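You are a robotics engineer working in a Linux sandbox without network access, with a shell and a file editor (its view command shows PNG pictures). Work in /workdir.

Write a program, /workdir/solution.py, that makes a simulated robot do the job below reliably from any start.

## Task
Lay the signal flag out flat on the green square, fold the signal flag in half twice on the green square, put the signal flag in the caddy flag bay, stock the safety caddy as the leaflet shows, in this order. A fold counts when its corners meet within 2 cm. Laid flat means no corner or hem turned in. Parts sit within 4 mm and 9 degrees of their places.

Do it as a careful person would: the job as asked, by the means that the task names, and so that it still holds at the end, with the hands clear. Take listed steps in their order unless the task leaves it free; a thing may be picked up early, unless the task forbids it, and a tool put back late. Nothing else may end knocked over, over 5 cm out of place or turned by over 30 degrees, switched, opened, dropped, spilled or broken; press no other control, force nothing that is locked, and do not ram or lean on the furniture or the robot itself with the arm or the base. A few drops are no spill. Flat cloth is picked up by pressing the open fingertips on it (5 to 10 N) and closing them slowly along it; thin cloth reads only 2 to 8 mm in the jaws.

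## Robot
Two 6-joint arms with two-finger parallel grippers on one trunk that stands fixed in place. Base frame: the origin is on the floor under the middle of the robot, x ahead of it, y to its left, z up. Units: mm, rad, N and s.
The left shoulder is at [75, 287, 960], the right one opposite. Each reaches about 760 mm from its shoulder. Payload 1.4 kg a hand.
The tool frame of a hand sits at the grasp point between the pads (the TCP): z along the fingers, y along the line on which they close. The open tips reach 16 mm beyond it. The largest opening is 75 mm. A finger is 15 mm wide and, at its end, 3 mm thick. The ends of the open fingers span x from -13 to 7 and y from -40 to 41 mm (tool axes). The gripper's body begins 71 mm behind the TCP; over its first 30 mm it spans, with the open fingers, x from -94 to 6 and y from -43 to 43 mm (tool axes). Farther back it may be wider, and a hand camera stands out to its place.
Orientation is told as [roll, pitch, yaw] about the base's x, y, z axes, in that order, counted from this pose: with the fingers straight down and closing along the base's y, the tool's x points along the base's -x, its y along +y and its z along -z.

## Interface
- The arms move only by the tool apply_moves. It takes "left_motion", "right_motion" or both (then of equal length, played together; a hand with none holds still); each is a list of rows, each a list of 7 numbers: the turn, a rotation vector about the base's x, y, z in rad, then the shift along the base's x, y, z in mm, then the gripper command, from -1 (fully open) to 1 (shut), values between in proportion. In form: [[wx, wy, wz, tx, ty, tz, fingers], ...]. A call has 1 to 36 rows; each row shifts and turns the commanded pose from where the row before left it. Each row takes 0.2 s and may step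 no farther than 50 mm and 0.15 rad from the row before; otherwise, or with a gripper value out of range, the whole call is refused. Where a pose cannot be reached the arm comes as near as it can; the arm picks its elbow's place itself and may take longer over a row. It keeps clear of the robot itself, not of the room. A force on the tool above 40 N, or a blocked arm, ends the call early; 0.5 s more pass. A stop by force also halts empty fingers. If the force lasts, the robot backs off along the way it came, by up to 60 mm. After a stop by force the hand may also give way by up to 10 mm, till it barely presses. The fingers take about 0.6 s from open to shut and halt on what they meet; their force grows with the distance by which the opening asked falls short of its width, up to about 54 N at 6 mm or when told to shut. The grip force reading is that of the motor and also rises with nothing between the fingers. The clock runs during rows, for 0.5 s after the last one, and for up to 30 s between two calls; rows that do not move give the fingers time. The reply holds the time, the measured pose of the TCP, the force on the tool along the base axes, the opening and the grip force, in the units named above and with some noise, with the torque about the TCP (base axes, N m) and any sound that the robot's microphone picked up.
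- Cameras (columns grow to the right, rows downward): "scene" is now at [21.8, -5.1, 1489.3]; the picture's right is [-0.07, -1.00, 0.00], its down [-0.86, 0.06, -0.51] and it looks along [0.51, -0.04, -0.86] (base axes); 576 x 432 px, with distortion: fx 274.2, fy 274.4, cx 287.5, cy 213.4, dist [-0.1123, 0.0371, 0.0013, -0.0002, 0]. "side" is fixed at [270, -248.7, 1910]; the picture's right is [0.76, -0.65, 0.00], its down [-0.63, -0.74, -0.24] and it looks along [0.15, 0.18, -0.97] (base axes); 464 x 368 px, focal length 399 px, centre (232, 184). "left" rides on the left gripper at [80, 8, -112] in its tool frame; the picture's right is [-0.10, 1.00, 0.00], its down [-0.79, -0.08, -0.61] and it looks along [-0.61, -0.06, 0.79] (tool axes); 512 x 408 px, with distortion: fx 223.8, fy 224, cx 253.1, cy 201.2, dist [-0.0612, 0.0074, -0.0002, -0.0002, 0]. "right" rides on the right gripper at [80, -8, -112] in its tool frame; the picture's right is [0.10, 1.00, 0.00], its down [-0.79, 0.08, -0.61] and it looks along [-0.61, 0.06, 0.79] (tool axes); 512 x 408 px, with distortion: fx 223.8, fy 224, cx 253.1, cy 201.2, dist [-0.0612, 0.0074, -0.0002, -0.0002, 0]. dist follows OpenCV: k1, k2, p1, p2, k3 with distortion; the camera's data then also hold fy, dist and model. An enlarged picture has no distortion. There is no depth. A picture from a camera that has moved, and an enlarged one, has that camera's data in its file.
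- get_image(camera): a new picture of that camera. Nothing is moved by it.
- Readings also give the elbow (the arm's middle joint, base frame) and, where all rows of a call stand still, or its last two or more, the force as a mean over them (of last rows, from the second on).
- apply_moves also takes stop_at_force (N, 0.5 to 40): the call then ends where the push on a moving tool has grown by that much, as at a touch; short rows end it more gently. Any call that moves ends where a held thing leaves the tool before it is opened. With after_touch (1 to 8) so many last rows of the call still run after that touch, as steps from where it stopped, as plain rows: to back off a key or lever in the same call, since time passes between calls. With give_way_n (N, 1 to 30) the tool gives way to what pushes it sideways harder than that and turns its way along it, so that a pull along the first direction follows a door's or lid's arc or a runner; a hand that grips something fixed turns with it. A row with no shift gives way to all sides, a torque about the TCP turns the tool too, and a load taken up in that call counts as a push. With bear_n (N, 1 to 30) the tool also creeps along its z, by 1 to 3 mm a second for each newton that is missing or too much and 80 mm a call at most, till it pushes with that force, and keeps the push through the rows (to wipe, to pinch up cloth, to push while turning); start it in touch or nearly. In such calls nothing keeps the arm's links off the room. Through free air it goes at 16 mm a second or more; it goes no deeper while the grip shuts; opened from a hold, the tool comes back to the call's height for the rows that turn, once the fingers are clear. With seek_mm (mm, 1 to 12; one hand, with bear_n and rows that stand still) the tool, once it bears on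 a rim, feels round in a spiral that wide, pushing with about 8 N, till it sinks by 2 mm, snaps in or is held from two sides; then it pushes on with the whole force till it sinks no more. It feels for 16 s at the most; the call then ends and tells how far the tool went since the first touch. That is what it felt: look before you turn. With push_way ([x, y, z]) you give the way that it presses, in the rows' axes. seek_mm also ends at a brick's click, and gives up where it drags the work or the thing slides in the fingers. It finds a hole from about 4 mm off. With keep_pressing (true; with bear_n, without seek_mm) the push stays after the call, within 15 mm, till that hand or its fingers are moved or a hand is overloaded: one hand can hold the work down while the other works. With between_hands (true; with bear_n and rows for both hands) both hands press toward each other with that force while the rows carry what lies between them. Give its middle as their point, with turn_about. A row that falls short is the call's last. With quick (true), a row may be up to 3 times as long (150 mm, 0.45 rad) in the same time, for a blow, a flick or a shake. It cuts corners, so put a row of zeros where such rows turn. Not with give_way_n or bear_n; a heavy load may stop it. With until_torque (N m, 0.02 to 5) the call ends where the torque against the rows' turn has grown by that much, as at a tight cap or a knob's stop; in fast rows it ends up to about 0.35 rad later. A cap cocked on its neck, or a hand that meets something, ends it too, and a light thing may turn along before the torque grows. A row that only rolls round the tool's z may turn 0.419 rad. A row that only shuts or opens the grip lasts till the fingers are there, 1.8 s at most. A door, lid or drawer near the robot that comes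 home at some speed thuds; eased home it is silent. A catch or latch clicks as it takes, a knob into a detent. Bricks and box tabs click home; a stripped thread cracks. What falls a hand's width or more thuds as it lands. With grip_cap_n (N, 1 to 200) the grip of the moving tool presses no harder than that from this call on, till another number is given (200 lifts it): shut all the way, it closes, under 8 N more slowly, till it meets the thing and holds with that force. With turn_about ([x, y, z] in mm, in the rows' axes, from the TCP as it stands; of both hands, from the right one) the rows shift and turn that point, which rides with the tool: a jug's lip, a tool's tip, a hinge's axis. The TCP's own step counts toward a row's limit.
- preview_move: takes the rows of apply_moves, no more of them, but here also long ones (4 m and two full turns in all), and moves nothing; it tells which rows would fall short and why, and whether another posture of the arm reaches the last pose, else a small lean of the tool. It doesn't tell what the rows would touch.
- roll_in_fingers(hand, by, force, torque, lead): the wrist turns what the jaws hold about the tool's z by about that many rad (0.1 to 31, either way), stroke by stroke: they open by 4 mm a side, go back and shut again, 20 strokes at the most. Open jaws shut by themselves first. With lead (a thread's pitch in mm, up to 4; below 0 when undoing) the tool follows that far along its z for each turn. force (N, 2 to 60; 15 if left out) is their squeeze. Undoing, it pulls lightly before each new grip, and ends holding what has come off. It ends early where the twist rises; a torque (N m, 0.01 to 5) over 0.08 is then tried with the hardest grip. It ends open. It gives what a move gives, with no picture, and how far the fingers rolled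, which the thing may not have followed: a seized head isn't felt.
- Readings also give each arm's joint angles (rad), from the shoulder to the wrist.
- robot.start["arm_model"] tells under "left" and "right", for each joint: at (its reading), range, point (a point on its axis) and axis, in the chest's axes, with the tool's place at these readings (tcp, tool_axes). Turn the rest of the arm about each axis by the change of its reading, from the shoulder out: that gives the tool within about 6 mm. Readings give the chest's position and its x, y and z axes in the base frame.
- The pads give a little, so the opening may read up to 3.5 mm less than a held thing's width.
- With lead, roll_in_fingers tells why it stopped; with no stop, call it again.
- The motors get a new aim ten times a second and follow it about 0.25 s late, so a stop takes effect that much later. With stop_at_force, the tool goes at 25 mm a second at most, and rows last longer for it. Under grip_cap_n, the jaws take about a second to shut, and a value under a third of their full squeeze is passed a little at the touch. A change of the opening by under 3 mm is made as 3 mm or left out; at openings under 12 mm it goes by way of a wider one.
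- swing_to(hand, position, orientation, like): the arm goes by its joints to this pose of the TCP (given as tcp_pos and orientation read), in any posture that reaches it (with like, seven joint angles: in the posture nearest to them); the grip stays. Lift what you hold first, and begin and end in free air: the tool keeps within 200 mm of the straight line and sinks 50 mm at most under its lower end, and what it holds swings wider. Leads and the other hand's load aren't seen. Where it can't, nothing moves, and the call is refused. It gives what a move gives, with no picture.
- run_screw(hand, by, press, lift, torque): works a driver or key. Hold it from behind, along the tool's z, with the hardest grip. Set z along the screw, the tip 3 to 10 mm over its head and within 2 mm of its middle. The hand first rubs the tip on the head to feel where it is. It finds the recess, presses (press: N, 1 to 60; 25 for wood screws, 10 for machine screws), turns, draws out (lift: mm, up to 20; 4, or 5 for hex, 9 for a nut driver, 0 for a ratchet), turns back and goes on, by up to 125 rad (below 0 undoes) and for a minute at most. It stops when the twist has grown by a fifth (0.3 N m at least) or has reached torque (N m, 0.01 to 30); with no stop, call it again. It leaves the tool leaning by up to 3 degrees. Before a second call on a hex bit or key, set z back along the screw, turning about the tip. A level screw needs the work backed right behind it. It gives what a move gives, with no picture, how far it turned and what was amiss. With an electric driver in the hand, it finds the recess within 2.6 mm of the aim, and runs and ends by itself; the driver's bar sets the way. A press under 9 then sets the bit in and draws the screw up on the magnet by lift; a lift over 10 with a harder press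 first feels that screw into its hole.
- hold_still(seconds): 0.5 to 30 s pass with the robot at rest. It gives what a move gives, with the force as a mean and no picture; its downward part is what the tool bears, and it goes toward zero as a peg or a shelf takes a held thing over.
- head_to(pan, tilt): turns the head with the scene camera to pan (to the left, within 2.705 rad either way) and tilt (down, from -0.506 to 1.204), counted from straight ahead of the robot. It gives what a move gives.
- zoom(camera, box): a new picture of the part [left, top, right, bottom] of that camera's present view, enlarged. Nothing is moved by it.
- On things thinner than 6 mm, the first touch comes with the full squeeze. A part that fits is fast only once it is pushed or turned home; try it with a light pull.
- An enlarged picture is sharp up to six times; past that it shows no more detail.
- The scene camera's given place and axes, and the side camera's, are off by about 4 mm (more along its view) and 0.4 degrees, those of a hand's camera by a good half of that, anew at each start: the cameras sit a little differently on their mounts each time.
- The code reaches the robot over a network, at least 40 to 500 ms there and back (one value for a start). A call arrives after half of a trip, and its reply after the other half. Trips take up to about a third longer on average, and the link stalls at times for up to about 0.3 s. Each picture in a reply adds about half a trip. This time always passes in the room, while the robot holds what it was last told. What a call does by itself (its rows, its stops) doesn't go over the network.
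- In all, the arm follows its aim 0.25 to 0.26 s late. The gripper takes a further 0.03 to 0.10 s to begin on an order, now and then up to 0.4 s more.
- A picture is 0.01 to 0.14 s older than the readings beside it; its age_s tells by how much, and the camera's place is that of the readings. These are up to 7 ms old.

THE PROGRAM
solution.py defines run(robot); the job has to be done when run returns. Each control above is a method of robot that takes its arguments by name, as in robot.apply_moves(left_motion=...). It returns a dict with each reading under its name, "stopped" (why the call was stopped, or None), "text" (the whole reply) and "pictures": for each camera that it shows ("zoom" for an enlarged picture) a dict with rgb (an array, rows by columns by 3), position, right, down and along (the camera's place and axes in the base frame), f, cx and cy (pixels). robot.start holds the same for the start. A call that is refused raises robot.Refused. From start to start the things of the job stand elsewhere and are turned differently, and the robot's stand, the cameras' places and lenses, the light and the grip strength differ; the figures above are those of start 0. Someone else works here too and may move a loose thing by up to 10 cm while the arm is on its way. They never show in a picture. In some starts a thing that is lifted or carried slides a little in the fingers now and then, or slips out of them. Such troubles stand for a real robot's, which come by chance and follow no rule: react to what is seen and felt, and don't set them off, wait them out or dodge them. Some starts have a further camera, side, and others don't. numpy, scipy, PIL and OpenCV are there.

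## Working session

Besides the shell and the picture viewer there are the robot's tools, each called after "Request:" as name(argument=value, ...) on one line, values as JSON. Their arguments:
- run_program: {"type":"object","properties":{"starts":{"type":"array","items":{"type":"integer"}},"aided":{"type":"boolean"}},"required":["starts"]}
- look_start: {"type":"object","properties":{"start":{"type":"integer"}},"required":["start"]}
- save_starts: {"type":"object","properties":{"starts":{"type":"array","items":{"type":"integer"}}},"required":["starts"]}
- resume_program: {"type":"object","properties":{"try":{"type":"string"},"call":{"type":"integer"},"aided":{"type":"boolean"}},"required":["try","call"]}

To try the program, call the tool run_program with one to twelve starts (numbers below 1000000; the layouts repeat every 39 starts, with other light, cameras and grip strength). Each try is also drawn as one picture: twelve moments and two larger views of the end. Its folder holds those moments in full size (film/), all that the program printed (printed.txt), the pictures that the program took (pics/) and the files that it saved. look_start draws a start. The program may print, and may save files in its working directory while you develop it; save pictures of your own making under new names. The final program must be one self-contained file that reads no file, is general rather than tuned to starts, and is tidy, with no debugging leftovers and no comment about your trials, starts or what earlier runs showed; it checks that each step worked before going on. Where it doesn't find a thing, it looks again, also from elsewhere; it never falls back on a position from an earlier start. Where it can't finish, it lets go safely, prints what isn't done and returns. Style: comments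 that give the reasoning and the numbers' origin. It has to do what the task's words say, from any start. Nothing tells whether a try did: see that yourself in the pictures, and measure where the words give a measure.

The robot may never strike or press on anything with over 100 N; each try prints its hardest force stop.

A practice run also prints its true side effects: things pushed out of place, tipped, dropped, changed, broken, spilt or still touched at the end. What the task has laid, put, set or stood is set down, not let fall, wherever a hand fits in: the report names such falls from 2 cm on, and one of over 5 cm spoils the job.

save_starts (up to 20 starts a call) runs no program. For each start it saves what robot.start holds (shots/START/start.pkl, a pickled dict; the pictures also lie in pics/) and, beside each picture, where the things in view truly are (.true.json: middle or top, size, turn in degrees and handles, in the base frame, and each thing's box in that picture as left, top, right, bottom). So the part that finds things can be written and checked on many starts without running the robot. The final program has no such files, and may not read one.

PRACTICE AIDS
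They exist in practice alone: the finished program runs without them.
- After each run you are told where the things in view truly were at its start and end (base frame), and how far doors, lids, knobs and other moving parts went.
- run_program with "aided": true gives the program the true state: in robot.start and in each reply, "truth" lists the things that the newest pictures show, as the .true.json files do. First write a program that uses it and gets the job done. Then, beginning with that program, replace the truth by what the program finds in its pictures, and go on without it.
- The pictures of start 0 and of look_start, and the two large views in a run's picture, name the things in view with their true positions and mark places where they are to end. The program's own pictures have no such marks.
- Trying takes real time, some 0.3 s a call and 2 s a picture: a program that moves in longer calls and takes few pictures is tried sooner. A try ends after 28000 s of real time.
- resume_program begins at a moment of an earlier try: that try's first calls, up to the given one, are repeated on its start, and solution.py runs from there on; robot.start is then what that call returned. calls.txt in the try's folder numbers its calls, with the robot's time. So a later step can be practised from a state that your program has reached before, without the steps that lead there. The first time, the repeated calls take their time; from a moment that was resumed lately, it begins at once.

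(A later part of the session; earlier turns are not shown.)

```bash
cd /workdir; cat src/20_arm.py src/30_bench.py dev/devhead.py
```

```text
# ---------------------------------------------------------------------------
# The arms
# ---------------------------------------------------------------------------
# Links and joint ranges as robot.start["arm_model"] gives them. The angles used here are
# azimuth, shoulder, elbow, wrist pitch, wrist roll and spin, all 0 with the upper arm
# upright, the forearm level and the fingers straight down.
ARM_BASE = {"left": np.array([60.0, 300.0, 960.0]), "right": np.array([60.0, -300.0, 960.0])}
LINKS = np.array([[20.0, 0, 0], [0, 0, 264.0], [245.0, 0, 60.0], [0, 0, -74.0], [-44.0, 0, -166.3]])
JOINT_LOW = np.array([-2.5, -1.536, -1.33, -3.107, -1.536, -2.059])   # -1.33: elbow straight
JOINT_HIGH = np.array([2.5, 2.059, 1.483, -0.035, 1.536, 2.059])
FINGERS_DOWN = np.diag([-1.0, 1.0, -1.0])
FULL_GAP = 75.0
TIP_IN_TOOL = np.array([-3.0, 0.0, 16.0])     # midway between the fingertips


def tool_axes(yaw, tilt=0.0, spin=0.0):
    """Fingers down, leaned forward by tilt along the heading yaw, and spun about their axis."""
    return turn([0, 0, yaw]) @ turn([0, -tilt, 0]) @ turn([0, 0, spin]) @ FINGERS_DOWN


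def chain(side, q):
    """Places of shoulder, elbow, the two wrist joints and the TCP, and the tool's axes."""
    turns = [[0, 0, q[0]], [0, q[1], 0], [0, q[2], 0], [0, q[3], 0]]
    p, R, points = ARM_BASE[side], np.eye(3), []
    for step, link in zip([*map(turn, turns), turn([q[4], 0, 0]) @ turn([0, 0, q[5]])], LINKS):
        R = R @ step
        p = p + R @ link
        points.append(p)
    return np.array(points), R @ FINGERS_DOWN


def joint_angles(side, p, R):
    """Elbow-up angles for a TCP pose; the elbow is left straight where it is out of reach."""
    wrist = p - R @ FINGERS_DOWN @ LINKS[4] - ARM_BASE[side]
    azimuth = heading(wrist)
    m = turn([0, 0, -azimuth]) @ R @ FINGERS_DOWN
    pitch, roll = math.atan2(m[0, 2], m[2, 2]), -math.asin(np.clip(m[1, 2], -1, 1))
    spin = math.atan2(m[1, 0], m[1, 1])
    out = math.hypot(*wrist[:2]) - LINKS[0, 0] - LINKS[3, 2] * math.sin(pitch)
    rise = wrist[2] - LINKS[3, 2] * math.cos(pitch)
    upper, fore, span = LINKS[1, 2], length(LINKS[2]), math.hypot(out, rise)
    at_shoulder = math.acos(np.clip((upper ** 2 + span ** 2 - fore ** 2) / (2 * upper * span), -1, 1))
    at_elbow = math.acos(np.clip((upper ** 2 + fore ** 2 - span ** 2) / (2 * upper * fore), -1, 1))
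    shoulder = math.atan2(out, rise) - at_shoulder
    elbow = math.pi / 2 + math.atan2(LINKS[2, 2], LINKS[2, 0]) - at_elbow
    return np.array([azimuth, shoulder, elbow, pitch - shoulder - elbow, roll, spin])


class Calibration:
    """How the true pose of a hand differs from its reading, learnt from its camera.

    The 21 numbers: zero errors of the six joints, sag of the three that bear weight, and a
    turn and shift each at the tool and at the arm's base."""

    SPREAD = np.r_[[0.015] * 3, [0.06] * 3, [0.002, 0.003, 0.012],
                   [0.015] * 3, [5.0] * 3, [0.006] * 3, [18.0] * 3]
    # Play in the joints: how well a pose repeats (rad, mm).
    PLAY = np.r_[[0.003] * 3, [0.8] * 3]

    def __init__(self, side):
        self.side, self.x, self.sightings = side, np.zeros(21), []

    def posture(self, p, R):
        """What the model needs of a reading: joint angles, levers of the weight, pose."""
        q = joint_angles(self.side, p, R)
        points, axes = chain(self.side, q)
        out = (points - points[0])[:, :2] @ toward(q[0]) / 100
        hand = 0.7 * out[3] + 0.3 * out[4]      # about where the hand's weight acts
        levers = np.array([1.1 * out[1] + 0.6 * out[2] + 1.5 * hand,
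                           0.6 * (out[2] - out[1]) + 1.5 * (hand - out[1]), 1.5 * (hand - out[2])])
        return q, levers, p - points[4], turn(turn_of(R @ axes.T))

    def predict(self, x, posture):
        q, levers, rest_p, rest_R = posture
        points, R = chain(self.side, q + x[:6] + np.r_[0, x[6:9] * levers, 0, 0])
        p, R = points[4] + rest_p + R @ x[12:15], rest_R @ R @ turn(x[9:12])
        base, lean = ARM_BASE[self.side], turn(x[15:18])
        return base + lean @ (p - base) + x[18:], lean @ R

    def true(self, p, R):
        return self.predict(self.x, self.posture(p, R))

    def reading(self, p, R):
        """The reading at which the hand truly has this pose."""
        read_p, read_R = p, turn(turn_of(R))
        for _ in range(4):
            got_p, got_R = self.true(read_p, read_R)
            read_p, read_R = read_p + p - got_p, turn(turn_of(R @ got_R.T)) @ read_R
        return read_p, read_R

    def learn(self, read, true, information):
        """Add a sighting: the reading, the true pose, and how firmly the picture fixed that
        pose (information matrix of a turn about the TCP and a shift)."""
        softened = information - information @ np.linalg.solve(
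            information + np.diag(self.PLAY ** -2), information)
        values, vectors = np.linalg.eigh(softened)
        weights = (vectors * np.sqrt(np.maximum(values, 0))).T
        self.sightings = self.sightings[-59:] + [(self.posture(*read), true, weights)]

        def misses(scaled):
            rows = [scaled]
            for posture, (true_p, true_R), weights in self.sightings:
                p, R = self.predict(scaled * self.SPREAD, posture)
                rows.append(weights @ np.r_[cv2.Rodrigues(R @ true_R.T)[0].ravel(), p - true_p])
            return np.concatenate(rows)

        self.x = self.SPREAD * least_squares(misses, self.x / self.SPREAD, loss="soft_l1",
                                             f_scale=2.5, max_nfev=6).x


class Arm:
    """One arm. Poses passed in and out are true poses; readings stay inside."""

    def __init__(self, robot, side):
        self.robot, self.side = robot, side
        self.calibration = Calibration(side)
        self.note(robot.start)
        self.aim = self.read            # the commanded pose, which rows go on from
        self.opening = self.gap
        self.lens = View(robot.start["pictures"][side])
        self.mount = self.read[1].T @ (self.lens.p - self.read[0]), self.read[1].T @ self.lens.R

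    def note(self, reply):
        def value(name):
            return np.array(reply[f"{self.side}_{name}"], float)

        axes = Rotation.from_euler("xyz", value("orientation")).as_matrix() @ FINGERS_DOWN
        self.read = value("tcp_pos"), axes
        self.gap, self.force = float(value("finger_gap")), value("wrist_force")
        self.torque = value("ft_torque")
        if f"{self.side}_mean force" in reply:
            self.force = value("mean force")

    @property
    def pose(self):
        return self.calibration.true(*self.read)

    @property
    def aimed(self):
        return self.calibration.true(*self.aim)

    def azimuth(self, p):
        return heading(p[:2] - ARM_BASE[self.side][:2])

    def slack(self, p, R):
        """How far (rad) the joints stay from their limits at a pose; not over 0 if out of reach."""
        q = joint_angles(self.side, *self.calibration.reading(p, R))
        room = np.minimum(q - JOINT_LOW, JOINT_HIGH - q)
        # A straightening elbow loses reach and stiffness long before its limit.
        return float(min(room.min(), 0.3 * (q[2] - JOINT_LOW[2])))

    def leaned(self, p, R, pivot=TIP_IN_TOOL, slack=0.1):
        """The pose itself if it is well in reach. Else the tool leans forward about a point
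        of its own, just far enough: that brings the wrist nearer and unbends it."""
        azimuth = self.azimuth(p)
        axis = np.array([math.sin(azimuth), -math.cos(azimuth), 0])
        best = (-np.inf, p, R)
        for angle in np.radians(np.arange(0, 80, 1.5)):
            axes = turn(axis * angle) @ R
            spot = p + (R - axes) @ pivot
            room = self.slack(spot, axes)
            if room > best[0]:
                best = (room, spot, axes)
            if room > slack:
                break
        return best[1:]

    def rows(self, poses, openings):
        """Rows that take the commanded pose through these readings."""
        rows = []
        for (p, R), opening in zip(poses, openings):
            fingers = float(np.clip(1 - 2 * opening / FULL_GAP, -1, 1))
            rows.append([*map(float, turn_of(R @ self.aim[1].T)), *map(float, p - self.aim[0]), fingers])
            self.aim, self.opening = (p, R), opening
        return rows

    def play(self, poses, openings=None, **options):
        return play({self: (poses, openings or [self.opening] * len(poses))}, **options)

    def follow(self, way, opening=None, **options):
        return follow({self: way}, openings=None if opening is None else {self: opening}, **options)

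    def sweep(self, start, goal, parts=6):
        """Poses from start to goal on an arc round the arm's base. The wrist joints go
        straight from one angle to the other, so none runs into its limit on the way."""
        ends = []
        for p, R in (start, goal):
            q = joint_angles(self.side, p, R)
            offset = p - ARM_BASE[self.side]
            ends.append(np.r_[heading(offset), length(offset[:2]), p[2], q[0], q[1:4].sum(), q[4:]])
        way = []
        for share in np.arange(1, parts + 1) / parts:
            bearing, out, z, azimuth, pitch, roll, spin = ends[0] + share * (ends[1] - ends[0])
            R = turn([0, 0, azimuth]) @ turn([0, pitch, 0]) @ turn([roll, 0, 0]) @ turn([0, 0, spin])
            way.append((np.r_[ARM_BASE[self.side][:2] + out * toward(bearing), z], R @ FINGERS_DOWN))
        return way

    def go(self, p, R, **options):
        return self.follow([(np.asarray(p, float), R)], **options)

    def shift(self, by, step=10.0, rest=0, **options):
        """Shift the command in a straight line."""
        count = max(1, math.ceil(length(by) / step))
        poses = [(self.aim[0] + np.asarray(by, float) * k / count, self.aim[1]) for k in range(1, count + 1)]
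        return self.play(poses + poses[-1:] * rest, **options)

    def fingers(self, opening, rows=4, rest=2, **options):
        openings = list(np.linspace(self.opening, opening, rows + 1)[1:]) + [opening] * rest
        return self.play([self.aim] * len(openings), openings, **options)

    def rest(self, seconds=0.5):
        self.note(self.robot.hold_still(seconds=seconds))

    @property
    def tip(self):
        p, R = self.pose
        return p + R @ TIP_IN_TOOL

    def resume_from_reading(self):
        """In free air, after a call that moved the command by itself."""
        self.aim = self.read[0], self.aim[1]

    def settle(self, p, R, tolerance=1.5, tries=3):
        """Friction leaves the hand up to 4 mm from its command: steer that out."""
        goal_p, goal_R = self.calibration.reading(np.asarray(p, float), R)
        for _ in range(tries):
            off, twist = goal_p - self.read[0], turn_of(goal_R @ self.read[1].T)
            if length(off) < tolerance and length(twist) < 0.02:
                break
            off, twist = off * min(1, 15 / (length(off) + 1e-9)), np.clip(twist, -0.05, 0.05)
            self.play([(self.aim[0] + 0.8 * off, turn(0.6 * twist) @ self.aim[1])] * 3)

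    def camera_pose(self, p, R):
        return p + R @ self.mount[0], R @ self.mount[1]

    def hand_pose(self, view):
        R = view.R @ self.mount[1].T
        return view.p - R @ self.mount[0], R


def play(plans, **options):
    """Run arms through readings and openings, row by row. Gives why they stopped early, or None."""
    robot = next(iter(plans)).robot
    for first in range(0, len(next(iter(plans.values()))[0]), 36):
        part = slice(first, first + 36)
        motions = {f"{arm.side}_motion": arm.rows(poses[part], openings[part])
                   for arm, (poses, openings) in plans.items()}
        reply = robot.apply_moves(**motions, **options)
        why = reply["stopped"] or ("out of reach" if "out of reach" in reply["text"] else None)
        for arm, (poses, _) in plans.items():
            arm.note(reply)
            if why:
                # The command now lies about as far along the rows as the tool got.
                _, R = min(poses[part], key=lambda pose: length(pose[0] - arm.read[0]))
                arm.aim = arm.read[0], R if length(turn_of(R @ arm.read[1].T)) < 0.04 else arm.read[1]
        if why:
            LOG("STOPPED", why)
            return why
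    return None


def between(a, b, share):
    """The pose at a share of the straight way from pose a to pose b."""
    return a[0] + (b[0] - a[0]) * share, turn(turn_of(b[1] @ a[1].T) * share) @ a[1]


def follow(ways, step=40.0, openings=None, rest=0, **options):
    """Take arms together through equally many true poses, at most step mm a row, leaning a
    tool where it would be out of reach; then stand still for some rows."""
    def divide(a, b, step):
        # A row may turn 0.15 rad; slow moves turn more slowly too.
        count = max(max(length(b[arm][0] - a[arm][0]) / step,
                        length(turn_of(b[arm][1] @ a[arm][1].T)) / min(0.14, step / 120)) for arm in a)
        count = max(1, math.ceil(count))
        return [{arm: between(a[arm], b[arm], k / count) for arm in a} for k in range(1, count + 1)]

    at, last, rows = {arm: arm.aimed for arm in ways}, {arm: arm.aim for arm in ways}, []
    for poses in zip(*ways.values()):
        goal = dict(zip(ways, poses))
        for row in divide(at, goal, step):
            readings = {arm: arm.calibration.reading(*arm.leaned(*row[arm], slack=0.07)) for arm in ways}
            rows += divide(last, readings, min(49.0, 1.5 * step))
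            last = readings
        at = goal
    rows += rows[-1:] * rest
    return play({arm: ([row[arm] for row in rows], [(openings or {}).get(arm, arm.opening)] * len(rows))
                 for arm in ways}, **options)


# ---------------------------------------------------------------------------
# The bench as the cameras show it
# ---------------------------------------------------------------------------
# What the gripper hides from its own camera at any opening, as (right, down) over depth.
GRIPPER_IN_VIEW = np.array([[-0.36, -0.2], [0.36, -0.2], [0.95, 0.35], [0.95, 1.2], [-0.95, 1.2], [-0.95, 0.35]])


class Bench:
    """Knows where the green square and the caddy are, and takes calibrated pictures."""

    def __init__(self, robot):
        self.robot = robot
        self.left, self.right = Arm(robot, "left"), Arm(robot, "right")
        self.head_error = np.zeros(6)
        self.square = self.caddy = self.head = None

    def park(self, arm):
        """Lift a hand and take it to the side, out of the head camera's view of the bench."""
        side = 1 if arm.side == "left" else -1
        p, R = arm.aimed
        spot = np.array([150.0, side * 600.0, TABLE + 240])
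        lifted = np.array([p[0], p[1], max(p[2], TABLE + 200)])
        # An arc round the arm's base keeps it clear of its own shoulder.
        base = ARM_BASE[arm.side][:2]
        start, end = arm.azimuth(p), arm.azimuth(spot)
        way = [(lifted, R)]
        for share in (0.4, 0.7, 1.0):
            azimuth = start + share * (end - start)
            out = (1 - share) * length(p[:2] - base) + share * length(spot[:2] - base)
            xy = at_height(base + out * toward(azimuth), 240)
            way.append((xy, tool_axes(azimuth, 0.25 + max(0, out - 400) / 450)))
        arm.follow(way, step=48)

    def overview(self):
        self.head = View(self.robot.get_image(camera="scene")["pictures"]["scene"])
        return self.head.nudged(self.head_error)

    def enlarge(self, camera, wide, points):
        """An enlarged picture of the part of a camera's wide view that holds the points."""
        uv = wide.project(np.reshape(points, (-1, 3)))
        half = np.minimum(np.maximum(np.ptp(uv, axis=0) / 2 + 4, 24), wide.size / 2)
        middle = np.clip((uv.min(0) + uv.max(0)) / 2, half, wide.size - half)
        box = [int(v) for v in (*(middle - half), *(middle + half))]
        return View(self.robot.zoom(camera=camera, box=box)["pictures"]["zoom"])

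    def close_up(self, points):
        """An enlarged picture of these points from the head, its pose corrected."""
        return self.enlarge("scene", self.head.nudged(self.head_error), points).nudged(self.head_error)

    @staticmethod
    def spot_square(view):
        plan = Plan(view, (100, -800), (900, 800), 0, 5.0)
        green, wood = plan.mask(GREEN), plan.mask(WOOD)
        pose, score = plan.best_match(
            [(green, lambda own: 2.0 * within(own, SQUARE) - within(own, SQUARE, 40)),
             (wood, lambda own: -1.0 * within(own, SQUARE))], np.radians(np.arange(-88, 92, 2)), 330)
        # The flag hides up to three quarters of it.
        return pose if score > 0.12 * np.prod(SQUARE) else None

    @staticmethod
    def spot_caddy(view):
        plan = Plan(view, (100, -800), (900, 800), FOAM, 5.0)
        foam_size, foam_middle = (122, 224), (95, 0)

        def rim(own):
            return within(own, CADDY, 2) & ~within(own, foam_size, 0, foam_middle)

        pose, score = plan.best_match(
            [(plan.mask(ORANGE), lambda own: 1.0 * rim(own)),
             (plan.mask(DARK), lambda own: 1.0 * within(own, foam_size, 0, foam_middle)),
             (plan.mask(WOOD, GREEN), lambda own: -1.0 * within(own, CADDY))],
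            np.radians(np.arange(-180, 180, 3)), 210)
        return pose if score > 0.3 * np.prod(CADDY) else None

    def survey(self):
        """Find square and caddy. Their known sizes on the level bench also show how the head
        camera sits on its mount (off by about 4 mm and 0.4 degrees)."""
        for pan, tilt in ((-0.12, 1.0), (0.25, 0.95), (-0.45, 0.95), (0.0, 0.75)):
            self.robot.head_to(pan=pan, tilt=tilt)
            self.left.rest()
            wide = self.overview()
            square, caddy = self.spot_square(wide), self.spot_caddy(wide)
            if square is None or caddy is None:
                continue
            of_square = self.close_up(at_height(placed(square, box_corners(SQUARE, 25)), 0))
            of_caddy = self.close_up(at_height(placed(caddy, box_corners(CADDY, 30)), 20))

            def scene(x):
                return [(of_square.nudged(x), square_outline(x[6:9])),
                        (of_caddy.nudged(x), caddy_outline(x[9:], wide.p))]

            fit = Fit(scene, np.r_[np.zeros(6), square, caddy],
                      np.r_[[0.007] * 3, [4.0] * 3, [30, 30, 0.1] * 2], reaches=(20, 14, 9, 5, 3, 2))
            if fit.agreeing > 300:
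                self.head_error, self.square, self.caddy = fit.x[:6], fit.x[6:9], fit.x[9:]
                return
        raise Failed("the green square and the caddy were not found")

    def hand_view(self, arm, points=None):
        """A picture from a hand, enlarged if points are given, posed by the calibration.
        Also gives the hand's reading at that moment."""
        if points is None:
            view = View(self.robot.get_image(camera=arm.side)["pictures"][arm.side])
        else:
            wide = arm.lens.at(*arm.camera_pose(*arm.pose))
            view = self.enlarge(arm.side, wide, points)
        read = arm.hand_pose(view)
        return view.at(*arm.camera_pose(*arm.calibration.true(*read))), read

    def rough_turn(self, view):
        """Before any calibration a hand is off by up to 7 degrees. Try turns of its camera
        until the colours on and round square and caddy fall into place."""
        grid = np.stack(np.meshgrid(np.arange(-240, 241, 12.0), np.arange(-240, 241, 12.0)), -1).reshape(-1, 2)
        patches = [(self.caddy, within(grid, BAY, -4, BAY_MIDDLE), FOAM, ORANGE),
                   (self.caddy, within(grid, (110, 215), 0, (95, 0)), FOAM, DARK),
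                   (self.caddy, within(grid, (20, 234), 0, (180, 0)), RIM, WOOD),
                   (self.square, within(grid, SQUARE, -4) & ~within(grid, SQUARE, -30), 0, GREEN),
                   (self.square, within(grid, SQUARE, 30) & ~within(grid, SQUARE, 4), 0, WOOD)]
        points = np.vstack([at_height(placed(pose, grid[part]), height) for pose, part, height, _ in patches])
        wanted = np.concatenate([np.full(part.sum(), colour) for _, part, _, colour in patches])

        def score(twist):
            seen = sample(view.classes, view.nudged(np.r_[twist, 0, 0, 0]).project(points), smooth=False)
            return (seen == wanted).sum() - 3 * ((seen != wanted) & np.isin(seen, (WOOD, ORANGE, GREEN))).sum()

        best = np.zeros(3)
        for spacing in np.radians([2.0, 0.7]):
            ticks = spacing * np.arange(-4, 5)
            best = max(best + np.stack(np.meshgrid(ticks, ticks, ticks), -1).reshape(-1, 3), key=score)
        return view.nudged(np.r_[best, 0, 0, 0])

    def sight(self, arm, rough=False):
        """Measure a hand's true pose against square and caddy and teach its calibration."""
        view, read = self.hand_view(arm)
        view.hide(GRIPPER_IN_VIEW * view.f + view.centre)
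        if rough:
            view = self.rough_turn(view)
        outline = square_outline(self.square) + caddy_outline(self.caddy, view.p)
        tcp = arm.hand_pose(view)[0]

        def posed(x):
            return view.at(tcp + turn(x[:3]) @ (view.p - tcp) + x[3:], turn(x[:3]) @ view.R)

        spread = np.r_[[0.04] * 3, [15.0] * 3] * (1 if rough else 0.4)
        fit = Fit(lambda x: [(posed(x), outline)], np.zeros(6), spread,
                  reaches=(14, 10, 7, 5, 3, 2) if rough else (8, 5, 3, 2))
        good = fit.agreeing > max(120 if rough else 50, 0.75 * fit.found.sum())
        LOG("sight", arm.side, tcp, fit.agreeing, fit.found.sum(), np.degrees(fit.x[:3]), fit.x[3:], fit.doubt[3:])
        if good:
            arm.calibration.learn(read, arm.hand_pose(posed(fit.x)), fit.information)
        return good

    def least_tilt(self, arm, p, spin=0.0, slack=0.12):
        """The most upright tool axes with which an arm reaches a point."""
        for tilt in np.radians(np.arange(0, 61, 5)):
            R = tool_axes(arm.azimuth(p), tilt, spin)
            if arm.slack(p, R) > slack:
                break
        return R

    def calibrate(self, arm, stations):
        """Sight the bench from stations (xy, height, spin) until the arm knows its errors."""
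        for xy, height, spin in stations:
            p = at_height(xy, height)
            arm.go(p, self.least_tilt(arm, p, spin), step=48, rest=4)
            self.sight(arm, rough=len(arm.calibration.sightings) < 3)
        if len(arm.calibration.sightings) < 3:
            raise Failed(f"the {arm.side} hand's camera could not make out the bench")


import pickle, time, os
np.set_printoptions(precision=2,suppress=True,linewidth=190)
T0=time.time()
_log=open('log.txt','w')
class Counted:
    def __init__(s,robot,n=0): s.r=robot; s.n=n; s.start=robot.start; s.Refused=robot.Refused; s.last=None; s.truth={}; s.trace=open('trace.txt','w'); global ROBOT; ROBOT=s
    def __getattr__(s,k):
        f=getattr(s.r,k)
        def call(**a):
            s.n+=1; r=f(**a); s.last=r
            for t in r.get('truth',[]) or []: s.truth[t['name']]=t
            if 'clock' in r:
                for h in ('left','right'):
                    if h+'_motion' in a or a.get('hand')==h: print(s.n,r['clock'],h,len(a.get(h+'_motion',[])),{x:y for x,y in a.items() if 'motion' not in x},r[h+'_tcp_pos'],r[h+'_orientation'],r[h+'_wrist_force'],r[h+'_ft_torque'],r[h+'_finger_gap'],r[h+'_grip_force'],r['stopped'],[l for l in r['text'].split('\n') if 'sound' in l or 'hear' in l or 'short' in l],file=s.trace,flush=True)
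            return r
        return call
ROBOT=None
def LOG(*a): print('%4.0f #%d'%(time.time()-T0,ROBOT.n if ROBOT else 0),*[round(float(x),2) if isinstance(x,(float,np.floating)) else x for x in a],file=_log,flush=True)
def _flat(o):
    if isinstance(o,(list,tuple)): return type(o)(_flat(x) for x in o)
    if isinstance(o,dict): return {k:_flat(v) for k,v in o.items()}
    if isinstance(o,Counted): return {'__robot__':1}
    if type(o).__name__ in globals() and hasattr(o,'__dict__'): return {'__cls__':type(o).__name__,'d':_flat(vars(o))}
    return o
def _unflat(o):
    if isinstance(o,(list,tuple)): return type(o)(_unflat(x) for x in o)
    if isinstance(o,dict):
        if '__robot__' in o: return ROBOT
        if '__cls__' in o:
            x=object.__new__(globals()[o['__cls__']]); vars(x).update(_unflat(o['d'])); return x
        return {k:_unflat(v) for k,v in o.items()}
    return o
def mark(b,tag=''):
    pickle.dump(_flat(b),open('state_%d.pkl'%ROBOT.n,'wb')); LOG('MARK',tag)
def restore(robot,run,n):
    Counted(robot,n); return _unflat(pickle.load(open('/workdir/runs/%s/state_%d.pkl'%(run,n),'rb')))
def snap(b,pts,tag):
    v=b.close_up(pts); cv2.imwrite('s%03d_%s.png'%(ROBOT.n,tag),v.rgb[:,:,::-1]); t=ROBOT.truth.get('signal flag')
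    if t: LOG('snap',tag,str(t['own_corners']).replace('.0','').replace(' ',''),t['top_z'],t['lies_open'])
    return v
def snap_sq(b,tag): return snap(b,np.vstack([at_height(placed(b.square,box_corners(SQUARE,40)),h) for h in (0,120)]),tag)
def snap_at(b,p,tag,r=70): return snap(b,np.array(p)+r*np.array([[1,1,0],[-1,-1,0],[1,-1,0],[-1,1,0]]),tag)
def snap_hand(b,arm,tag):
    v=b.enlarge(arm.side,arm.lens.at(*arm.camera_pose(*arm.pose)),arm.pose[0]+np.array([[-45,-75,-10],[-45,75,-10],[30,0,20]])@(arm.pose[1]@FINGERS_DOWN).T); cv2.imwrite('s%03d_%s.png'%(ROBOT.n,tag),v.rgb[:,:,::-1])
def snap_side(b,p,tag,r=120):
    v=b.enlarge('side',View(ROBOT.r.get_image(camera='side')['pictures']['side']),np.array(p)+r*np.array([[1,1,0],[-1,-1,0],[1,-1,0],[-1,1,0]])); ROBOT.n+=1; cv2.imwrite('s%03d_%s.png'%(ROBOT.n,tag),v.rgb[:,:,::-1])
def world(b,p):
    "true base-frame point -> the program's frame"
    t=ROBOT.truth['green square']['top']
    return placed(b.square,np.array(p,float)[...,:2]-t[:2])
def start_up(robot):
    b=Bench(Counted(robot)); L,R=b.left,b.right
    b.park(L); b.park(R); b.survey()
    G=lambda x,y:placed(b.square,(x,y))
    b.calibrate(L,[(G(-60,-100),230,0),(G(30,-220),200,0),(G(-150,-200),150,.6),(G(-150,130),160,-.7),(G(60,-150),130,-.3),(G(-40,-330),150,0),(G(-100,0),220,0)])
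    b.park(L); C=lambda x,y:placed(b.caddy,(x,y))
    b.calibrate(R,[(C(-60,-60),260,0),(C(40,-100),220,.6),(C(-100,0),160,-.6),(C(60,30),170,0),(C(-60,200),170,0),(C(-140,120),150,.5),(C(20,0),130,0)])
    b.park(R)
    return b
```

```bash
cd /workdir; grep -n '^def ' dev/cloth.py | cut -c1-140; python3 - <<'E'
import re
s=open('/workdir/dev/cloth.py').read()
for n in ['tcp_for','over','press','off','aside','way_axes','corners','flag_axes','Gp','fold_line','FL','mass','stroke1','tow','slide','down2','close2','shift2','open2','goto2','AX','watch','snap_r','snap_f','snap_w','snap_tips','TT','nose_grip','fold_one','lay_path']:
    ms=list(re.finditer(r'^def %s\(.*?(?=^\S)'%n,s+'\nX',re.S|re.M))
    if ms: print(ms[-1].group(0),end='')
E
```

```text
1:def level_axes(arm,xy,closing,slack=.12,prefer=0):
7:def tcp_for(tip,R): return tip-R@TIP_IN_TOOL
8:def tip_of(arm):
10:def over(arm,xy,R,opening,h=130):
13:def pinch(b,arm,xy,R,opening=60,force=6,h=0,rows=8,pics=True,slide=(0,0),up=25):
25:def both(b,lp,rp,RL,RR,step=25,**k):
28:def corners(b): return world(b,ROBOT.truth['signal flag']['own_corners'])
29:def snap_tips(b,arm,tag):
31:def press(b,arm,xy,R,opening=0,force=6,h=0,**k):
36:def wipe(b,arm,by,force=3,step=8):
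38:def up(arm,h=60):
40:def unpinch(b,arm,opening=60,force=5,rows=8,slide=(0,0),pics=True):
46:def snap_big(b,tag): return snap(b,np.vstack([at_height(placed(b.square,box_corners(SQUARE,20)),h) for h in (0,250)]),tag)
47:def glide(b,arm,way,force=3,step=20):
51:def peek(b,arm,p,head,tag,tilt=40,back=45,h=25,r=45):
57:def spread(b,arm,anchor,d,o0=20,o1=75,force=5,pics=True,R=None):
66:def truepose(b,arm,tag=''):
72:def scoop(b,arm,edge,head,tilt=40,opening=34,spin=90,depth=9,pics=True):
89:def way_axes(arm,pts,closing,prefer=0,slack=.13):
94:def hover_stroke(b,arm,a,e,h,opening=70,R=None,pics=0,step=8):
103:def flag_axes(b):
105:def Gp(b): return lambda x,y,h:at_height(placed(b.square,(x,y)),h)
106:def snap_hang(b,tag): 
108:def drag(b,arm,a,e,h0,h1,opening=75,force=5,tilt=0,step=12):
113:def spread2(b,arm,anchor,d,o0=16,o1=75,force=4,pics=True):
117:def aside(b,arm):
120:def stretch(b,pl,pr,dl,dr,force=5,opening=0,step=8):
135:def nudge(b,arm,anchor,d,o0=20,o1=45,force=4,roll=2.5,pics=True,rows=6):
147:def flap_axes(b):
149:def stroke(b,arm,a,e,h,opening=70,step=8,pics=False):
162:def TT(arm):
164:def tiplift(b,arm,o0=75,o1=38,force=5,pics=True):
176:def press_exact(b,arm,xy,R,opening,force=5):
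183:def reach_axes(arm,pts,spins=(0,-90,90,-45,45),slack=.15):
190:def pull2(b,pl,pr,dl,dr,force=3,step=3):
203:def sides(b):
205:def stroke1(b,arm,a,e,h,step=6,opening=0,R=None):
215:def move_flag(b,arm,a,by,ang=0,spin=0):
218:def foldpts(b):
220:def scoop2(b,arm,edge,head,tilt=42,opening=40,spin=90,depth=10,h=1,pics=True):
237:def hook_in(b,arm,edge,head,tilt=50,spin=90,depth=18,h=2,opening=0):
244:def hook_in(b,arm,edge,head,tilt=50,spin=90,depth=18,h=2,opening=0):
252:def fold_line(b):
258:def FL(b,tag=''):
261:def snap_w(b,tag,c=(430,330),r=230): return snap(b,np.array([[c[0]+r*i,c[1]+r*j,TABLE] for i in (-1,1) for j in (-1,1)]),tag)
262:def twist(b,arm,a,e,ang,closing,opening=75,force=5,step=2.5,parts=1,tag=None):
278:def off(arm): arm.shift([0,0,12],step=3); arm.shift([0,0,40],step=15); arm.resume_from_reading()
279:def down2(b,at,opening,force=6):
287:def close2(b,arms,o0,o1,slide=(0,0),force=6,rows=10):
290:def shift2(b,by,step=6,rest=1,**k):
293:def roll_of(arm,d):
295:def plough(b,arm,anchor,d,roll,o0=14,o1=75,force=5,parts=2):
308:def mass(b):
315:def rot2(a): return turn([0,0,a])[:2,:2]
316:def tow(b,arm,d,ang,ahead=50,force=3,step=3,parts=1,tag=None,at=None,lift=True):
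331:def aside(b,arm):
334:def slide(b,arm,d,xs,force=3.5,step=3,c=(400,380),tag='p',ang=0):
341:def snap_f(b,tag):
343:def carry2(b,tips,axes,step=8,**k):
346:def open2(b,arms,o,rows=8,by=(0,0,0)):
349:def GAPS(b):
351:def GAPS4(b):
353:def edge_pinch(b,arm,e,out,inside,o=44,force=6,R=None,pics=True,tilt=0):
365:def AX(tilt,spin,yaw=0): return tool_axes(yaw,math.radians(tilt),math.radians(spin))
366:def goto2(b,ways,step=8,**k):
369:def fold_two(b,s0,e,yaw,path,tag='t'):
376:def fold_try(robot,path,step=11,ck=('086_start0',289),e=(364.7,36.6)):
383:def watch(b,xy=(500,-200),h=90,yaw=100,tilt=32):
385:def snap_r(b,tag,pts=([340,100,TABLE],[560,40,TABLE-10],[450,200,TABLE+190],[340,20,TABLE])):
388:def fold_try(robot,path,step=11,ck=('086_start0',289),e=(364.7,36.6),side=True):
396:def nose_grip(b,arm,pin,out,o=75,force=6,R=None,parts=(55,36,19),pics=True):
411:def deep_try(robot,first,slide,rest,o=30,step=11,ck=('086_start0',289),e=(364.7,36.6),back=8):
424:def deep2(robot,path,slide=55,o=18,tilt=56,step=11,ck=('086_start0',289),e=(364.7,36.6),inward=4,out=(35,20)):
435:def deep_path(b,path,s0,e,slide=55,inward=4,step=11,out=(35,20)):
442:def snap_m(b,tag): return snap(b,[[330,330,TABLE],[560,-10,TABLE+80],[560,330,TABLE+80],[330,-10,TABLE]],tag)
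443:def fold_one(b,bias=3.5,inset=18,o=56,fwd=0):
461:def margin_pinch(b,tilt=30,o=56,force=7,edge=7,share=.5,pics=True):
475:def carry_corner(b,s0,e,path,step=11,side=True,o=40):
483:def ridge_pinch(b,c,u,tilt=12,o=56,force=6,pics=True):
494:def lay_try(robot,path,ck=('105_start0',299),x=500,step=10,at=(440,120)):
501:def tent_regrip(b,c,dx=-70,h0=55,h1=14,o=72,pts=None):
506:def lay_path(b,x,path,step=10,at=(440,120),side=None):
def tcp_for(tip,R): return tip-R@TIP_IN_TOOL
def over(arm,xy,R,opening,h=130):
    p,R0=arm.aimed; goal=tcp_for(at_height(xy,h),R)
    return arm.follow(arm.sweep((p,R0),(np.r_[goal[:2],max(goal[2],min(p[2],TABLE+200))],R))+[(goal,R)],step=48,opening=opening)
def press(b,arm,xy,R,opening=0,force=6,h=0,**k):
    over(arm,xy,R,opening)
    p=tcp_for(at_height(xy,h+12),R); arm.go(p,R,step=25,rest=3); arm.settle(p,R,tolerance=2.5)
    arm.shift([0,0,-14-h],step=5)
    arm.play([arm.aim]*4,bear_n=force,push_way=[0,0,-1],**k); LOG('down',tip_of(arm),arm.force,arm.torque)
def off(arm): arm.shift([0,0,12],step=3); arm.shift([0,0,40],step=15); arm.resume_from_reading()
def aside(b,arm):
    p,R=arm.aimed; g=np.array([330.,640.,TABLE+200]) if arm.side=='left' else np.array([250.,-350.,TABLE+220])
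    arm.follow([(np.r_[p[:2],max(p[2],TABLE+130)],R)]+arm.sweep((np.r_[p[:2],max(p[2],TABLE+130)],R),(g,tool_axes(arm.azimuth(g),.3)),parts=3),step=40)
def way_axes(arm,pts,closing,prefer=0,slack=.13):
    for tilt in sorted(np.radians(np.arange(-45,46,5)),key=lambda t:abs(t-prefer)):
        for yaw in sorted((wrap(closing-math.pi/2),wrap(closing+math.pi/2)),key=lambda y:abs(wrap(y-arm.azimuth(pts[0])))):
            R=tool_axes(yaw,tilt)
            if all(arm.slack(tcp_for(at_height(p,5),R),R)>slack for p in pts): return R
def corners(b): return world(b,ROBOT.truth['signal flag']['own_corners'])
def flag_axes(b):
    A,B,C,D=corners(b); u=unit(D-A); return A,B,C,D,u,np.array([u[1],-u[0]])
def Gp(b): return lambda x,y,h:at_height(placed(b.square,(x,y)),h)
def fold_line(b):
    "ends of the fold (near/fly end, far end), outward normal, depth of C"
    A,B,C,D,u,v=flag_axes(b); C0=A+305*u+381*v; n=unit(C0-C); m=(C+C0)/2; dep=length(C0-C)/2
    far=C0-v*dep/(n@v); l=dep/max(n@u,1e-3)
    near=C0-u*l if l<305 else A+381*v-v*(dep-305*(n@u))/(n@v)
    return near,far,n,dep,math.degrees(math.atan2(n@u,n@v)),l
def FL(b,tag=''):
    near,far,n,dep,ang,l=fold_line(b); A,B,C,D,u,v=flag_axes(b); t=ROBOT.truth['signal flag']
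    LOG('fold',tag,'depth',dep,'angle',ang,'fly leg',l,'B',(B-A)@u,(B-A)@v,t['own_corners'][1][2],'Cz',t['own_corners'][2][2],'top',t['top_z'],'open',t['lies_open'])
def mass(b):
    "centre of friction and mean radius, with the flap mirrored"
    A,B,C,D,u,v=flag_axes(b); g=np.array([A+i*u+j*v for i in np.linspace(8,297,19) for j in np.linspace(8,373,24)])
    C0=A+305*u+381*v
    if length(C0-C)>50:
        n=unit(C0-C); s=np.maximum((g-(C+C0)/2)@n,0); g=g-2*s[:,None]*n
    c=g.mean(0); return c,np.linalg.norm(g-c,axis=1).mean()
def stroke1(b,arm,a,e,h,step=6,opening=0,R=None):
    d=unit(e-a); R=reach_axes(arm,[a,e],spins=(0,-70,70),slack=.17) if R is None else R
    a0=a-20*d; p,R0=arm.aimed
    arm.follow([(np.r_[p[:2],max(p[2],TABLE+70)],R0),(tcp_for(at_height(a0,60),R),R)],step=45,opening=opening)
    arm.go(tcp_for(at_height(a0,h+6),R),R,step=20)
    dz=0; zs=[]
    for k in (0,.3,.65,1):
        arm.go(tcp_for(at_height(a+(e-a)*k,h+dz),R),R,step=step); dz+=TABLE+h-arm.tip[2]; zs.append(arm.tip[2]-TABLE)
    LOG('stroke',a,e,np.array(zs))
    arm.go(arm.aimed[0]+[0,0,60],R)
def tow(b,arm,d,ang,ahead=50,force=3,step=3,parts=1,tag=None,at=None,lift=True):
    c,r=mass(b); d=np.array(d,float); ang=ang if abs(ang)>1e-3 else 1e-3
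    P=c+d/2+rot2(math.pi/2)@d/2/math.tan(ang/2); rho=length(P-c); t=rot2(-ang/2)@unit(d)
    a=c-unit(P-c)*r*r/rho+ahead*t if at is None else at
    way=lambda k:P+rot2(ang*k)@(a-P)
    az=np.mean([arm.azimuth(way(k)) for k in (0,.5,1)]); R0=tool_axes(az-ang/2)
    LOG('tow',c,r,'contact',a-c,'from',a,'via',way(.5),'to',way(1))
    pose=lambda k,z:arm.leaned(tcp_for(np.r_[way(k),z],turn([0,0,ang*k])@R0),turn([0,0,ang*k])@R0,slack=.14)
    press(b,arm,a,pose(0,TABLE)[1],0,force)
    n=math.ceil(length(a-P)*abs(ang)/step/parts)
    for j in range(parts):
        z=(arm.aimed[0]+arm.aimed[1]@TIP_IN_TOOL)[2]
        s=arm.play([arm.calibration.reading(*pose(k,z)) for k in (j+np.arange(1,n+1)/n)/parts],bear_n=force,push_way=[0,0,-1]); LOG('glide',arm.tip,arm.force,s)
        if tag: snap_w(b,tag+str(j))
    if lift: off(arm)
def slide(b,arm,d,xs,force=3.5,step=3,c=(400,380),tag='p',ang=0):
    p0,R0=arm.aimed; t0=(p0+R0@TIP_IN_TOOL)[:2]; x0=0; d=np.array(d,float)
    for j,x in enumerate(xs):
        z=(arm.aimed[0]+arm.aimed[1]@TIP_IN_TOOL)[2]; n=math.ceil(abs(x-x0)/step)
        Rq=lambda q:turn([0,0,ang*q/xs[-1]])@R0
        s=arm.play([arm.calibration.reading(*arm.leaned(tcp_for(np.r_[t0+d*q,z],Rq(q)),Rq(q),slack=.14)) for q in np.linspace(x0,x,n+1)[1:]],bear_n=force,push_way=[0,0,-1]); x0=x; LOG('glide',arm.tip,arm.force,s)
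        if tag: snap_w(b,tag+'%d'%j,c=c); mark(b)
def down2(b,at,opening,force=6):
    "at: {arm:(xy,R)}"
    for a,(xy,R) in at.items(): over(a,xy,R,opening,h=90)
    follow({a:[(tcp_for(at_height(xy,20),R),R)] for a,(xy,R) in at.items()},step=25,rest=2)
    for h in (10,-2):
        o={a:np.r_[xy,TABLE+h]-a.tip for a,(xy,R) in at.items()}
        play({a:([(a.aim[0]+o[a]*k,a.aim[1]) for k in (.33,.67,1,1)],[opening]*4) for a in at})
    play({a:([a.aim]*4,[opening]*4) for a in at},bear_n=force,push_way=[0,0,-1]); LOG('down',*[x for a,(xy,R) in at.items() for x in (a.tip-np.r_[xy,TABLE],a.force)])
def close2(b,arms,o0,o1,slide=(0,0),force=6,rows=10):
    ks=list(np.linspace(0,1,rows+1)[1:])+[1,1]
    s=play({a:([(a.aim[0]+k*np.r_[slide,0],a.aim[1]) for k in ks],[o0+(o1-o0)*k for k in ks]) for a in arms},bear_n=force,push_way=[0,0,-1]); LOG('closed',*[x for a in arms for x in (a.tip,a.gap)],s)
def shift2(b,by,step=6,rest=1,**k):
    n=max(1,math.ceil(max(length(x) for x in by.values())/step)); ks=list(np.arange(1,n+1)/n)+[1]*rest
    s=play({a:([(a.aim[0]+np.array(by[a],float)*q,a.aim[1]) for q in ks],[a.opening]*len(ks)) for a in by},**k); LOG('shift',*[x for a in by for x in (a.tip,a.gap)],s)
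def open2(b,arms,o,rows=8,by=(0,0,0)):
    ks=list(np.arange(1,rows+1)/rows)+[1]
    s=play({a:([(a.aim[0]+k*np.array(by,float),a.aim[1]) for k in ks],[o*k for k in ks]) for a in arms}); LOG('opened',*[x for a in arms for x in (a.tip,a.gap)],s)
def goto2(b,ways,step=8,**k):
    "ways: {arm:[(tip,R)...]}"
    s=follow({a:[a.leaned(tcp_for(np.array(p),R),R,slack=.08) for p,R in ways[a]] for a in ways},step=step,**k); LOG('go',*[x for a in ways for x in (a.tip,a.gap)],s)
def AX(tilt,spin,yaw=0): return tool_axes(yaw,math.radians(tilt),math.radians(spin))
def watch(b,xy=(500,-200),h=90,yaw=100,tilt=32):
    R=b.right; Rr=tool_axes(math.radians(yaw),math.radians(tilt)); over(R,np.array(xy,float),Rr,75,h=h+90); R.go(tcp_for(at_height(xy,h),Rr),Rr,step=40)
def snap_r(b,tag,pts=([340,100,TABLE],[560,40,TABLE-10],[450,200,TABLE+190],[340,20,TABLE])):
    v,_=b.hand_view(b.right,np.array(pts,float)); cv2.imwrite('s%03d_%s.png'%(ROBOT.n,tag),v.rgb[::-1,::-1,::-1]); t=ROBOT.truth.get('signal flag')
    LOG('snap',tag,str(t['own_corners']).replace('.0','').replace(' ',''),t['top_z'],t['lies_open'])
def snap_f(b,tag):
    G=Gp(b); return snap(b,[G(-200,240,0),G(200,-230,120),G(200,230,120),G(-200,-230,0)],tag)
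def snap_w(b,tag,c=(430,330),r=230): return snap(b,np.array([[c[0]+r*i,c[1]+r*j,TABLE] for i in (-1,1) for j in (-1,1)]),tag)
def snap_tips(b,arm,tag):
    v=b.enlarge(arm.side,arm.lens.at(*arm.camera_pose(*arm.pose)),arm.pose[0]+np.array([[-25,-48,-15],[-25,48,-15],[25,0,25]])@(arm.pose[1]@FINGERS_DOWN).T); cv2.imwrite('s%03d_%s.png'%(ROBOT.n,tag),v.rgb[:,:,::-1])
def TT(arm):
    t=ROBOT.truth['signal flag']; LOG(arm.tip,arm.gap,str(t['own_corners']).replace('.0',''),t['top_z'],t['lies_open'])
def nose_grip(b,arm,pin,out,o=75,force=6,R=None,parts=(55,36,19),pics=True):
    "finger 2 pins the stack at pin; finger 1 comes in along -out"
    xy=pin+out*(o/2+1.5); R=way_axes(arm,[xy,pin],heading(out)) if R is None else R
    over(arm,xy,R,o,h=100); arm.go(tcp_for(at_height(xy,45),R),R,step=25,rest=2)
    for h in (25,12,0):
        off=np.r_[xy,TABLE+h]-arm.tip; arm.shift(off,step=6,rest=1)
    arm.play([arm.aim]*4,bear_n=force,push_way=[0,0,-1]); LOG('down',arm.tip-np.r_[xy,TABLE],arm.force,roll_of(arm,out))
    if pics: snap_tips(b,arm,'d')
    for o1 in parts:
        o0=arm.opening; close2(b,(arm,),o0,o1,slide=-out*(o0-o1)/2,rows=5,force=force)
        if pics: snap_tips(b,arm,'c')
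    arm.play([(arm.aim[0]-np.r_[out*7,0],arm.aim[1])],[0]); LOG('gap',arm.gap)
    if pics: snap_tips(b,arm,'s')
    shift2(b,{arm:[0,0,22]},step=5); arm.resume_from_reading()
    return R
def fold_one(b,bias=3.5,inset=18,o=56,fwd=0):
    L,R=b.left,b.right
    A,B,C,D,u,v=flag_axes(b); yaw=heading(u)
    pl=(A+D)/2+inset*v+bias*u; pr=(B+C)/2-inset*v+bias*u
    ax={L:AX(0,90,yaw),R:way_axes(R,[pr],heading(u))}
    down2(b,{L:(pl,ax[L]),R:(pr,ax[R])},o,7)
    close2(b,(L,R),o,19,rows=10,force=7)
    play({a:([a.aim],[0]) for a in (L,R)}); LOG(L.gap,R.gap)
    shift2(b,{a:[0,0,22] for a in (L,R)},step=4)
    for a in (L,R): a.resume_from_reading()
    mark(b,'up')
    if min(L.gap,R.gap)<.5: return False
    s0={L:pl,R:pr}; T={L:35,R:30}
    P=lambda a,k,h,t:(at_height(s0[a]+u*(k+(fwd if t>.5 else 0)),h),turn(-math.radians(T[a]*t)*np.array([-u[1],u[0],0]))@ax[a])
    pts=[(0,80,0),(40,135,.3),(90,140,.7),(30,112,1),(-15,80,1),(-55,45,1),(-90,10,1)]
    goto2(b,{a:[P(a,*q) for q in pts] for a in (L,R)})
    open2(b,(L,R),30,rows=4); shift2(b,{a:[-30,0,60] for a in (L,R)},step=10); aside(b,R); aside(b,L); snap_f(b,'one'); GAPS(b); mark(b,'one')
    return True
def lay_path(b,x,path,step=10,at=(440,120),side=None):
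    L=b.left
    P=lambda y,h,dx=0,t=0,r=0,w=0:(at_height((x+dx,y),h),turn([math.radians(r),0,0])@AX(t,0,math.radians(w)))
    for j,q in enumerate(path):
        goto2(b,{L:[P(*k) for k in q]},step=step if j!=1 else 20); snap_f(b,'t%d'%j); mark(b)
        if side and j==0: snap_r(b,'side',side)
    open2(b,(L,),30,rows=4); shift2(b,{L:[0,-10,70]},step=12)
    aside(b,L); snap_at(b,[*at,TABLE],'end',r=130); GAPS4(b); mark(b,'e')
```

```bash
cd /workdir; for e in 47 49 53 62 63; do echo "# e$e"; cat dev/e$e.py; done; cat runs/108_start0/log.txt | cut -c1-200
```

```text
# e47
def run(robot):
    b=restore(robot,'040_start0',73); L,R=b.left,b.right; G=Gp(b); snap_sq(b,'start')
    A,B,C,D,u,v=flag_axes(b); move_flag(b,L,A+150*u+110*v,np.array([-25,110]),0,math.pi/2); aside(b,L); snap_sq(b,'moved'); mark(b)
    for k in range(6):
        A,B,C,D,u,v=flag_axes(b); s=(240,190,250,150,240,190)[k]
        wB,wC=(381+(B-A)@v)/2-10,(381+(C-A)@v)/2-10; w=wB+(wC-wB)*s/305
        f=A+s*u+w*v; stroke1(b,L,f-55*v,f+60*v,10); snap_sq(b,'k%d'%k)
    aside(b,L); snap_sq(b,'end'); mark(b)
# e49
def run(robot):
    b=restore(robot,'057_start0',192); L,R=b.left,b.right; G=Gp(b); snap_sq(b,'start')
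    for k,(s,h) in enumerate(((40,0),(265,0),(150,0),(40,-1),(265,-1),(150,-1),(90,-1.5),(215,-1.5))):
        A,B,C,D,u,v=flag_axes(b)
        wB,wC=(381+(B-A)@v)/2-10,(381+(C-A)@v)/2-10; w=wB+(wC-wB)*s/305
        f=A+s*u+w*v; stroke1(b,L,f-50*v,f+70*v,h); snap_sq(b,'k%d'%k); mark(b)
    aside(b,L); snap_sq(b,'end'); mark(b)
# e53
def run(robot):
    b=restore(robot,'009_start0',38); L,R=b.left,b.right; G=Gp(b); snap_sq(b,'start'); FL(b)
    A,B,C,D,u,v=flag_axes(b)
    move_flag(b,L,A+130*u+110*v,np.array([-25,130]),0,math.pi/2); aside(b,L); snap_sq(b,'moved'); FL(b); mark(b)
    for k,(s,h) in enumerate(((.12,4),(.12,3),(.3,4),(.15,3),(.4,4),(.2,3))):
        near,far,n,dep,ang,l=fold_line(b); f=near+s*(far-near)
        stroke1(b,L,f-50*n,f+60*n,h); snap_sq(b,'k%d'%k); FL(b); mark(b)
    aside(b,L); snap_sq(b,'end'); mark(b)
# e62
def run(robot):
    b=restore(robot,'057_start0',192); L,R=b.left,b.right; G=Gp(b); snap_sq(b,'start'); xe=G(0,0,0)[0]-217; FL(b)
    c,r=mass(b); tow(b,L,np.array([xe+290,230])-c,0,tag='m'); mark(b,'moved')
    n=fold_line(b)[2]; tow(b,L,[-50,175],wrap(math.pi-heading(n)),parts=2); snap_w(b,'turned',c=(480,380)); FL(b); LOG(math.degrees(heading(fold_line(b)[2]))); mark(b,'t')
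    near,far,n,dep,ang,l=fold_line(b); c,r=mass(b); xf=(near[0]+far[0])/2; LOG(near,far,c)
    tow(b,L,[xe-10-xf,0],wrap(math.pi-heading(n)),ahead=25); snap_w(b,'edge'); mark(b,'edge')
    near,far,n,dep,ang,l=fold_line(b); c,r=mass(b); xf=(near[0]+far[0])/2; A,B,C,D,u,v=flag_axes(b); LOG(near,far,c)
    a=c+[55,0]; R0=tool_axes(L.azimuth(a)); press(b,L,a,R0,0,3)
    for j in range(9):
        d=(45 if j==0 else 12); slide(b,L,[-1,0],(d,),tag='q%d'%j)
        if ROBOT.truth['signal flag']['own_corners'][2][2]<660: break
    mark(b,'dropped')
    slide(b,L,[1,0],(30,70,130,200))
    off(L); aside(b,L); snap_w(b,'end',c=(480,380)); mark(b,'e')
# e63
def run(robot):
    b=restore(robot,'074_start0',246); L,R=b.left,b.right; G=Gp(b); snap_w(b,'start',c=(480,380)); xe=G(0,0,0)[0]-217
    goal=G(-15,-10,0)[:2]
    c,r=mass(b); u=flag_axes(b)[4]; tow(b,L,goal-c,-heading(u),parts=2); aside(b,L); snap_sq(b,'placed'); mark(b,'p')
    c,r=mass(b); u=flag_axes(b)[4]; LOG(c-goal,math.degrees(heading(u)))
   1 #278 snap start [[518,390,740],[495,15,740],[484,16,741],[495,390,741]] 758.0 0.48
   1 #278 [378.18 211.34]
  23 #285 down [-0.51  0.54 -3.7 ] [-0.27  0.46  8.59]
  43 #287 closed [376.58 211.56 736.52] 17.8 None
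  83 #289 gap 2.6
  83 #289 [376.47 211.13 736.51] 2.6 [[488, 373, 740], [473, 37, 740], [463, 42, 741], [464, 368, 743]] 778.0 0.4
  93 #290 shift [378.42 210.96 753.16] 2.6 None
 101 #291 go [378.5  211.73 771.21] 2.6 None
 103 #292 snap tent [[487,365,740],[474,46,740],[466,51,741],[465,360,743]] 805.0 0.39
 103 #292 MARK tent
 114 #293 opened [378.34 212.06 772.54] 72.3 None
 116 #294 snap open [[489,368,740],[477,41,740],[467,45,741],[467,363,743]] 780.0 0.4
 116 #294 MARK open
 118 #295 go [429.77 208.02 774.7 ] 72.3 None
 121 #296 [426.19 209.07 749.42]
 137 #299 gap 2.1
 137 #299 [424.96 209.26 746.44] 2.1 [[492, 366, 740], [475, 53, 740], [471, 60, 741], [471, 362, 743]] 780.0 0.38
 137 #299 MARK regrip
 160 #300 go [429.63 204.51 918.82] 2.1 None
 162 #301 snap t0 [[499,197,759],[490,202,764],[485,188,772],[485,219,767]] 953.0 0.07
 162 #301 MARK 
 164 #302 snap side [[498,193,759],[490,198,765],[484,189,772],[485,218,767]] 954.0 0.08
 176 #303 go [428.43 399.01 933.41] 2.1 None
 178 #304 snap t1 [[504,392,776],[498,395,781],[491,386,788],[492,416,785]] 970.0 0.08
 178 #304 MARK 
 200 #305 go [427.53 221.21 859.27] 2.1 None
 202 #306 snap t2 [[488,326,740],[489,304,740],[478,290,740],[473,319,745]] 892.0 0.14
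 202 #306 MARK 
 229 #307 go [425.36  57.08 763.79] 2.1 None
 231 #308 snap t3 [[492,214,740],[494,193,740],[488,177,740],[473,207,742]] 800.0 0.21
 231 #308 MARK 
 246 #309 opened [425.91  56.75 762.25] 29.8 None
 257 #310 shift [428.2   47.16 830.05] 29.8 None
 263 #312 snap end [[492,212,740],[494,192,740],[489,177,740],[473,206,742]] 764.0 0.24
 263 #312 pairs {'AD': 20, 'BC': 16, 'AB': 20, 'DC': 33, 'AC': 35, 'BD': 25}
 263 #312 MARK e
```

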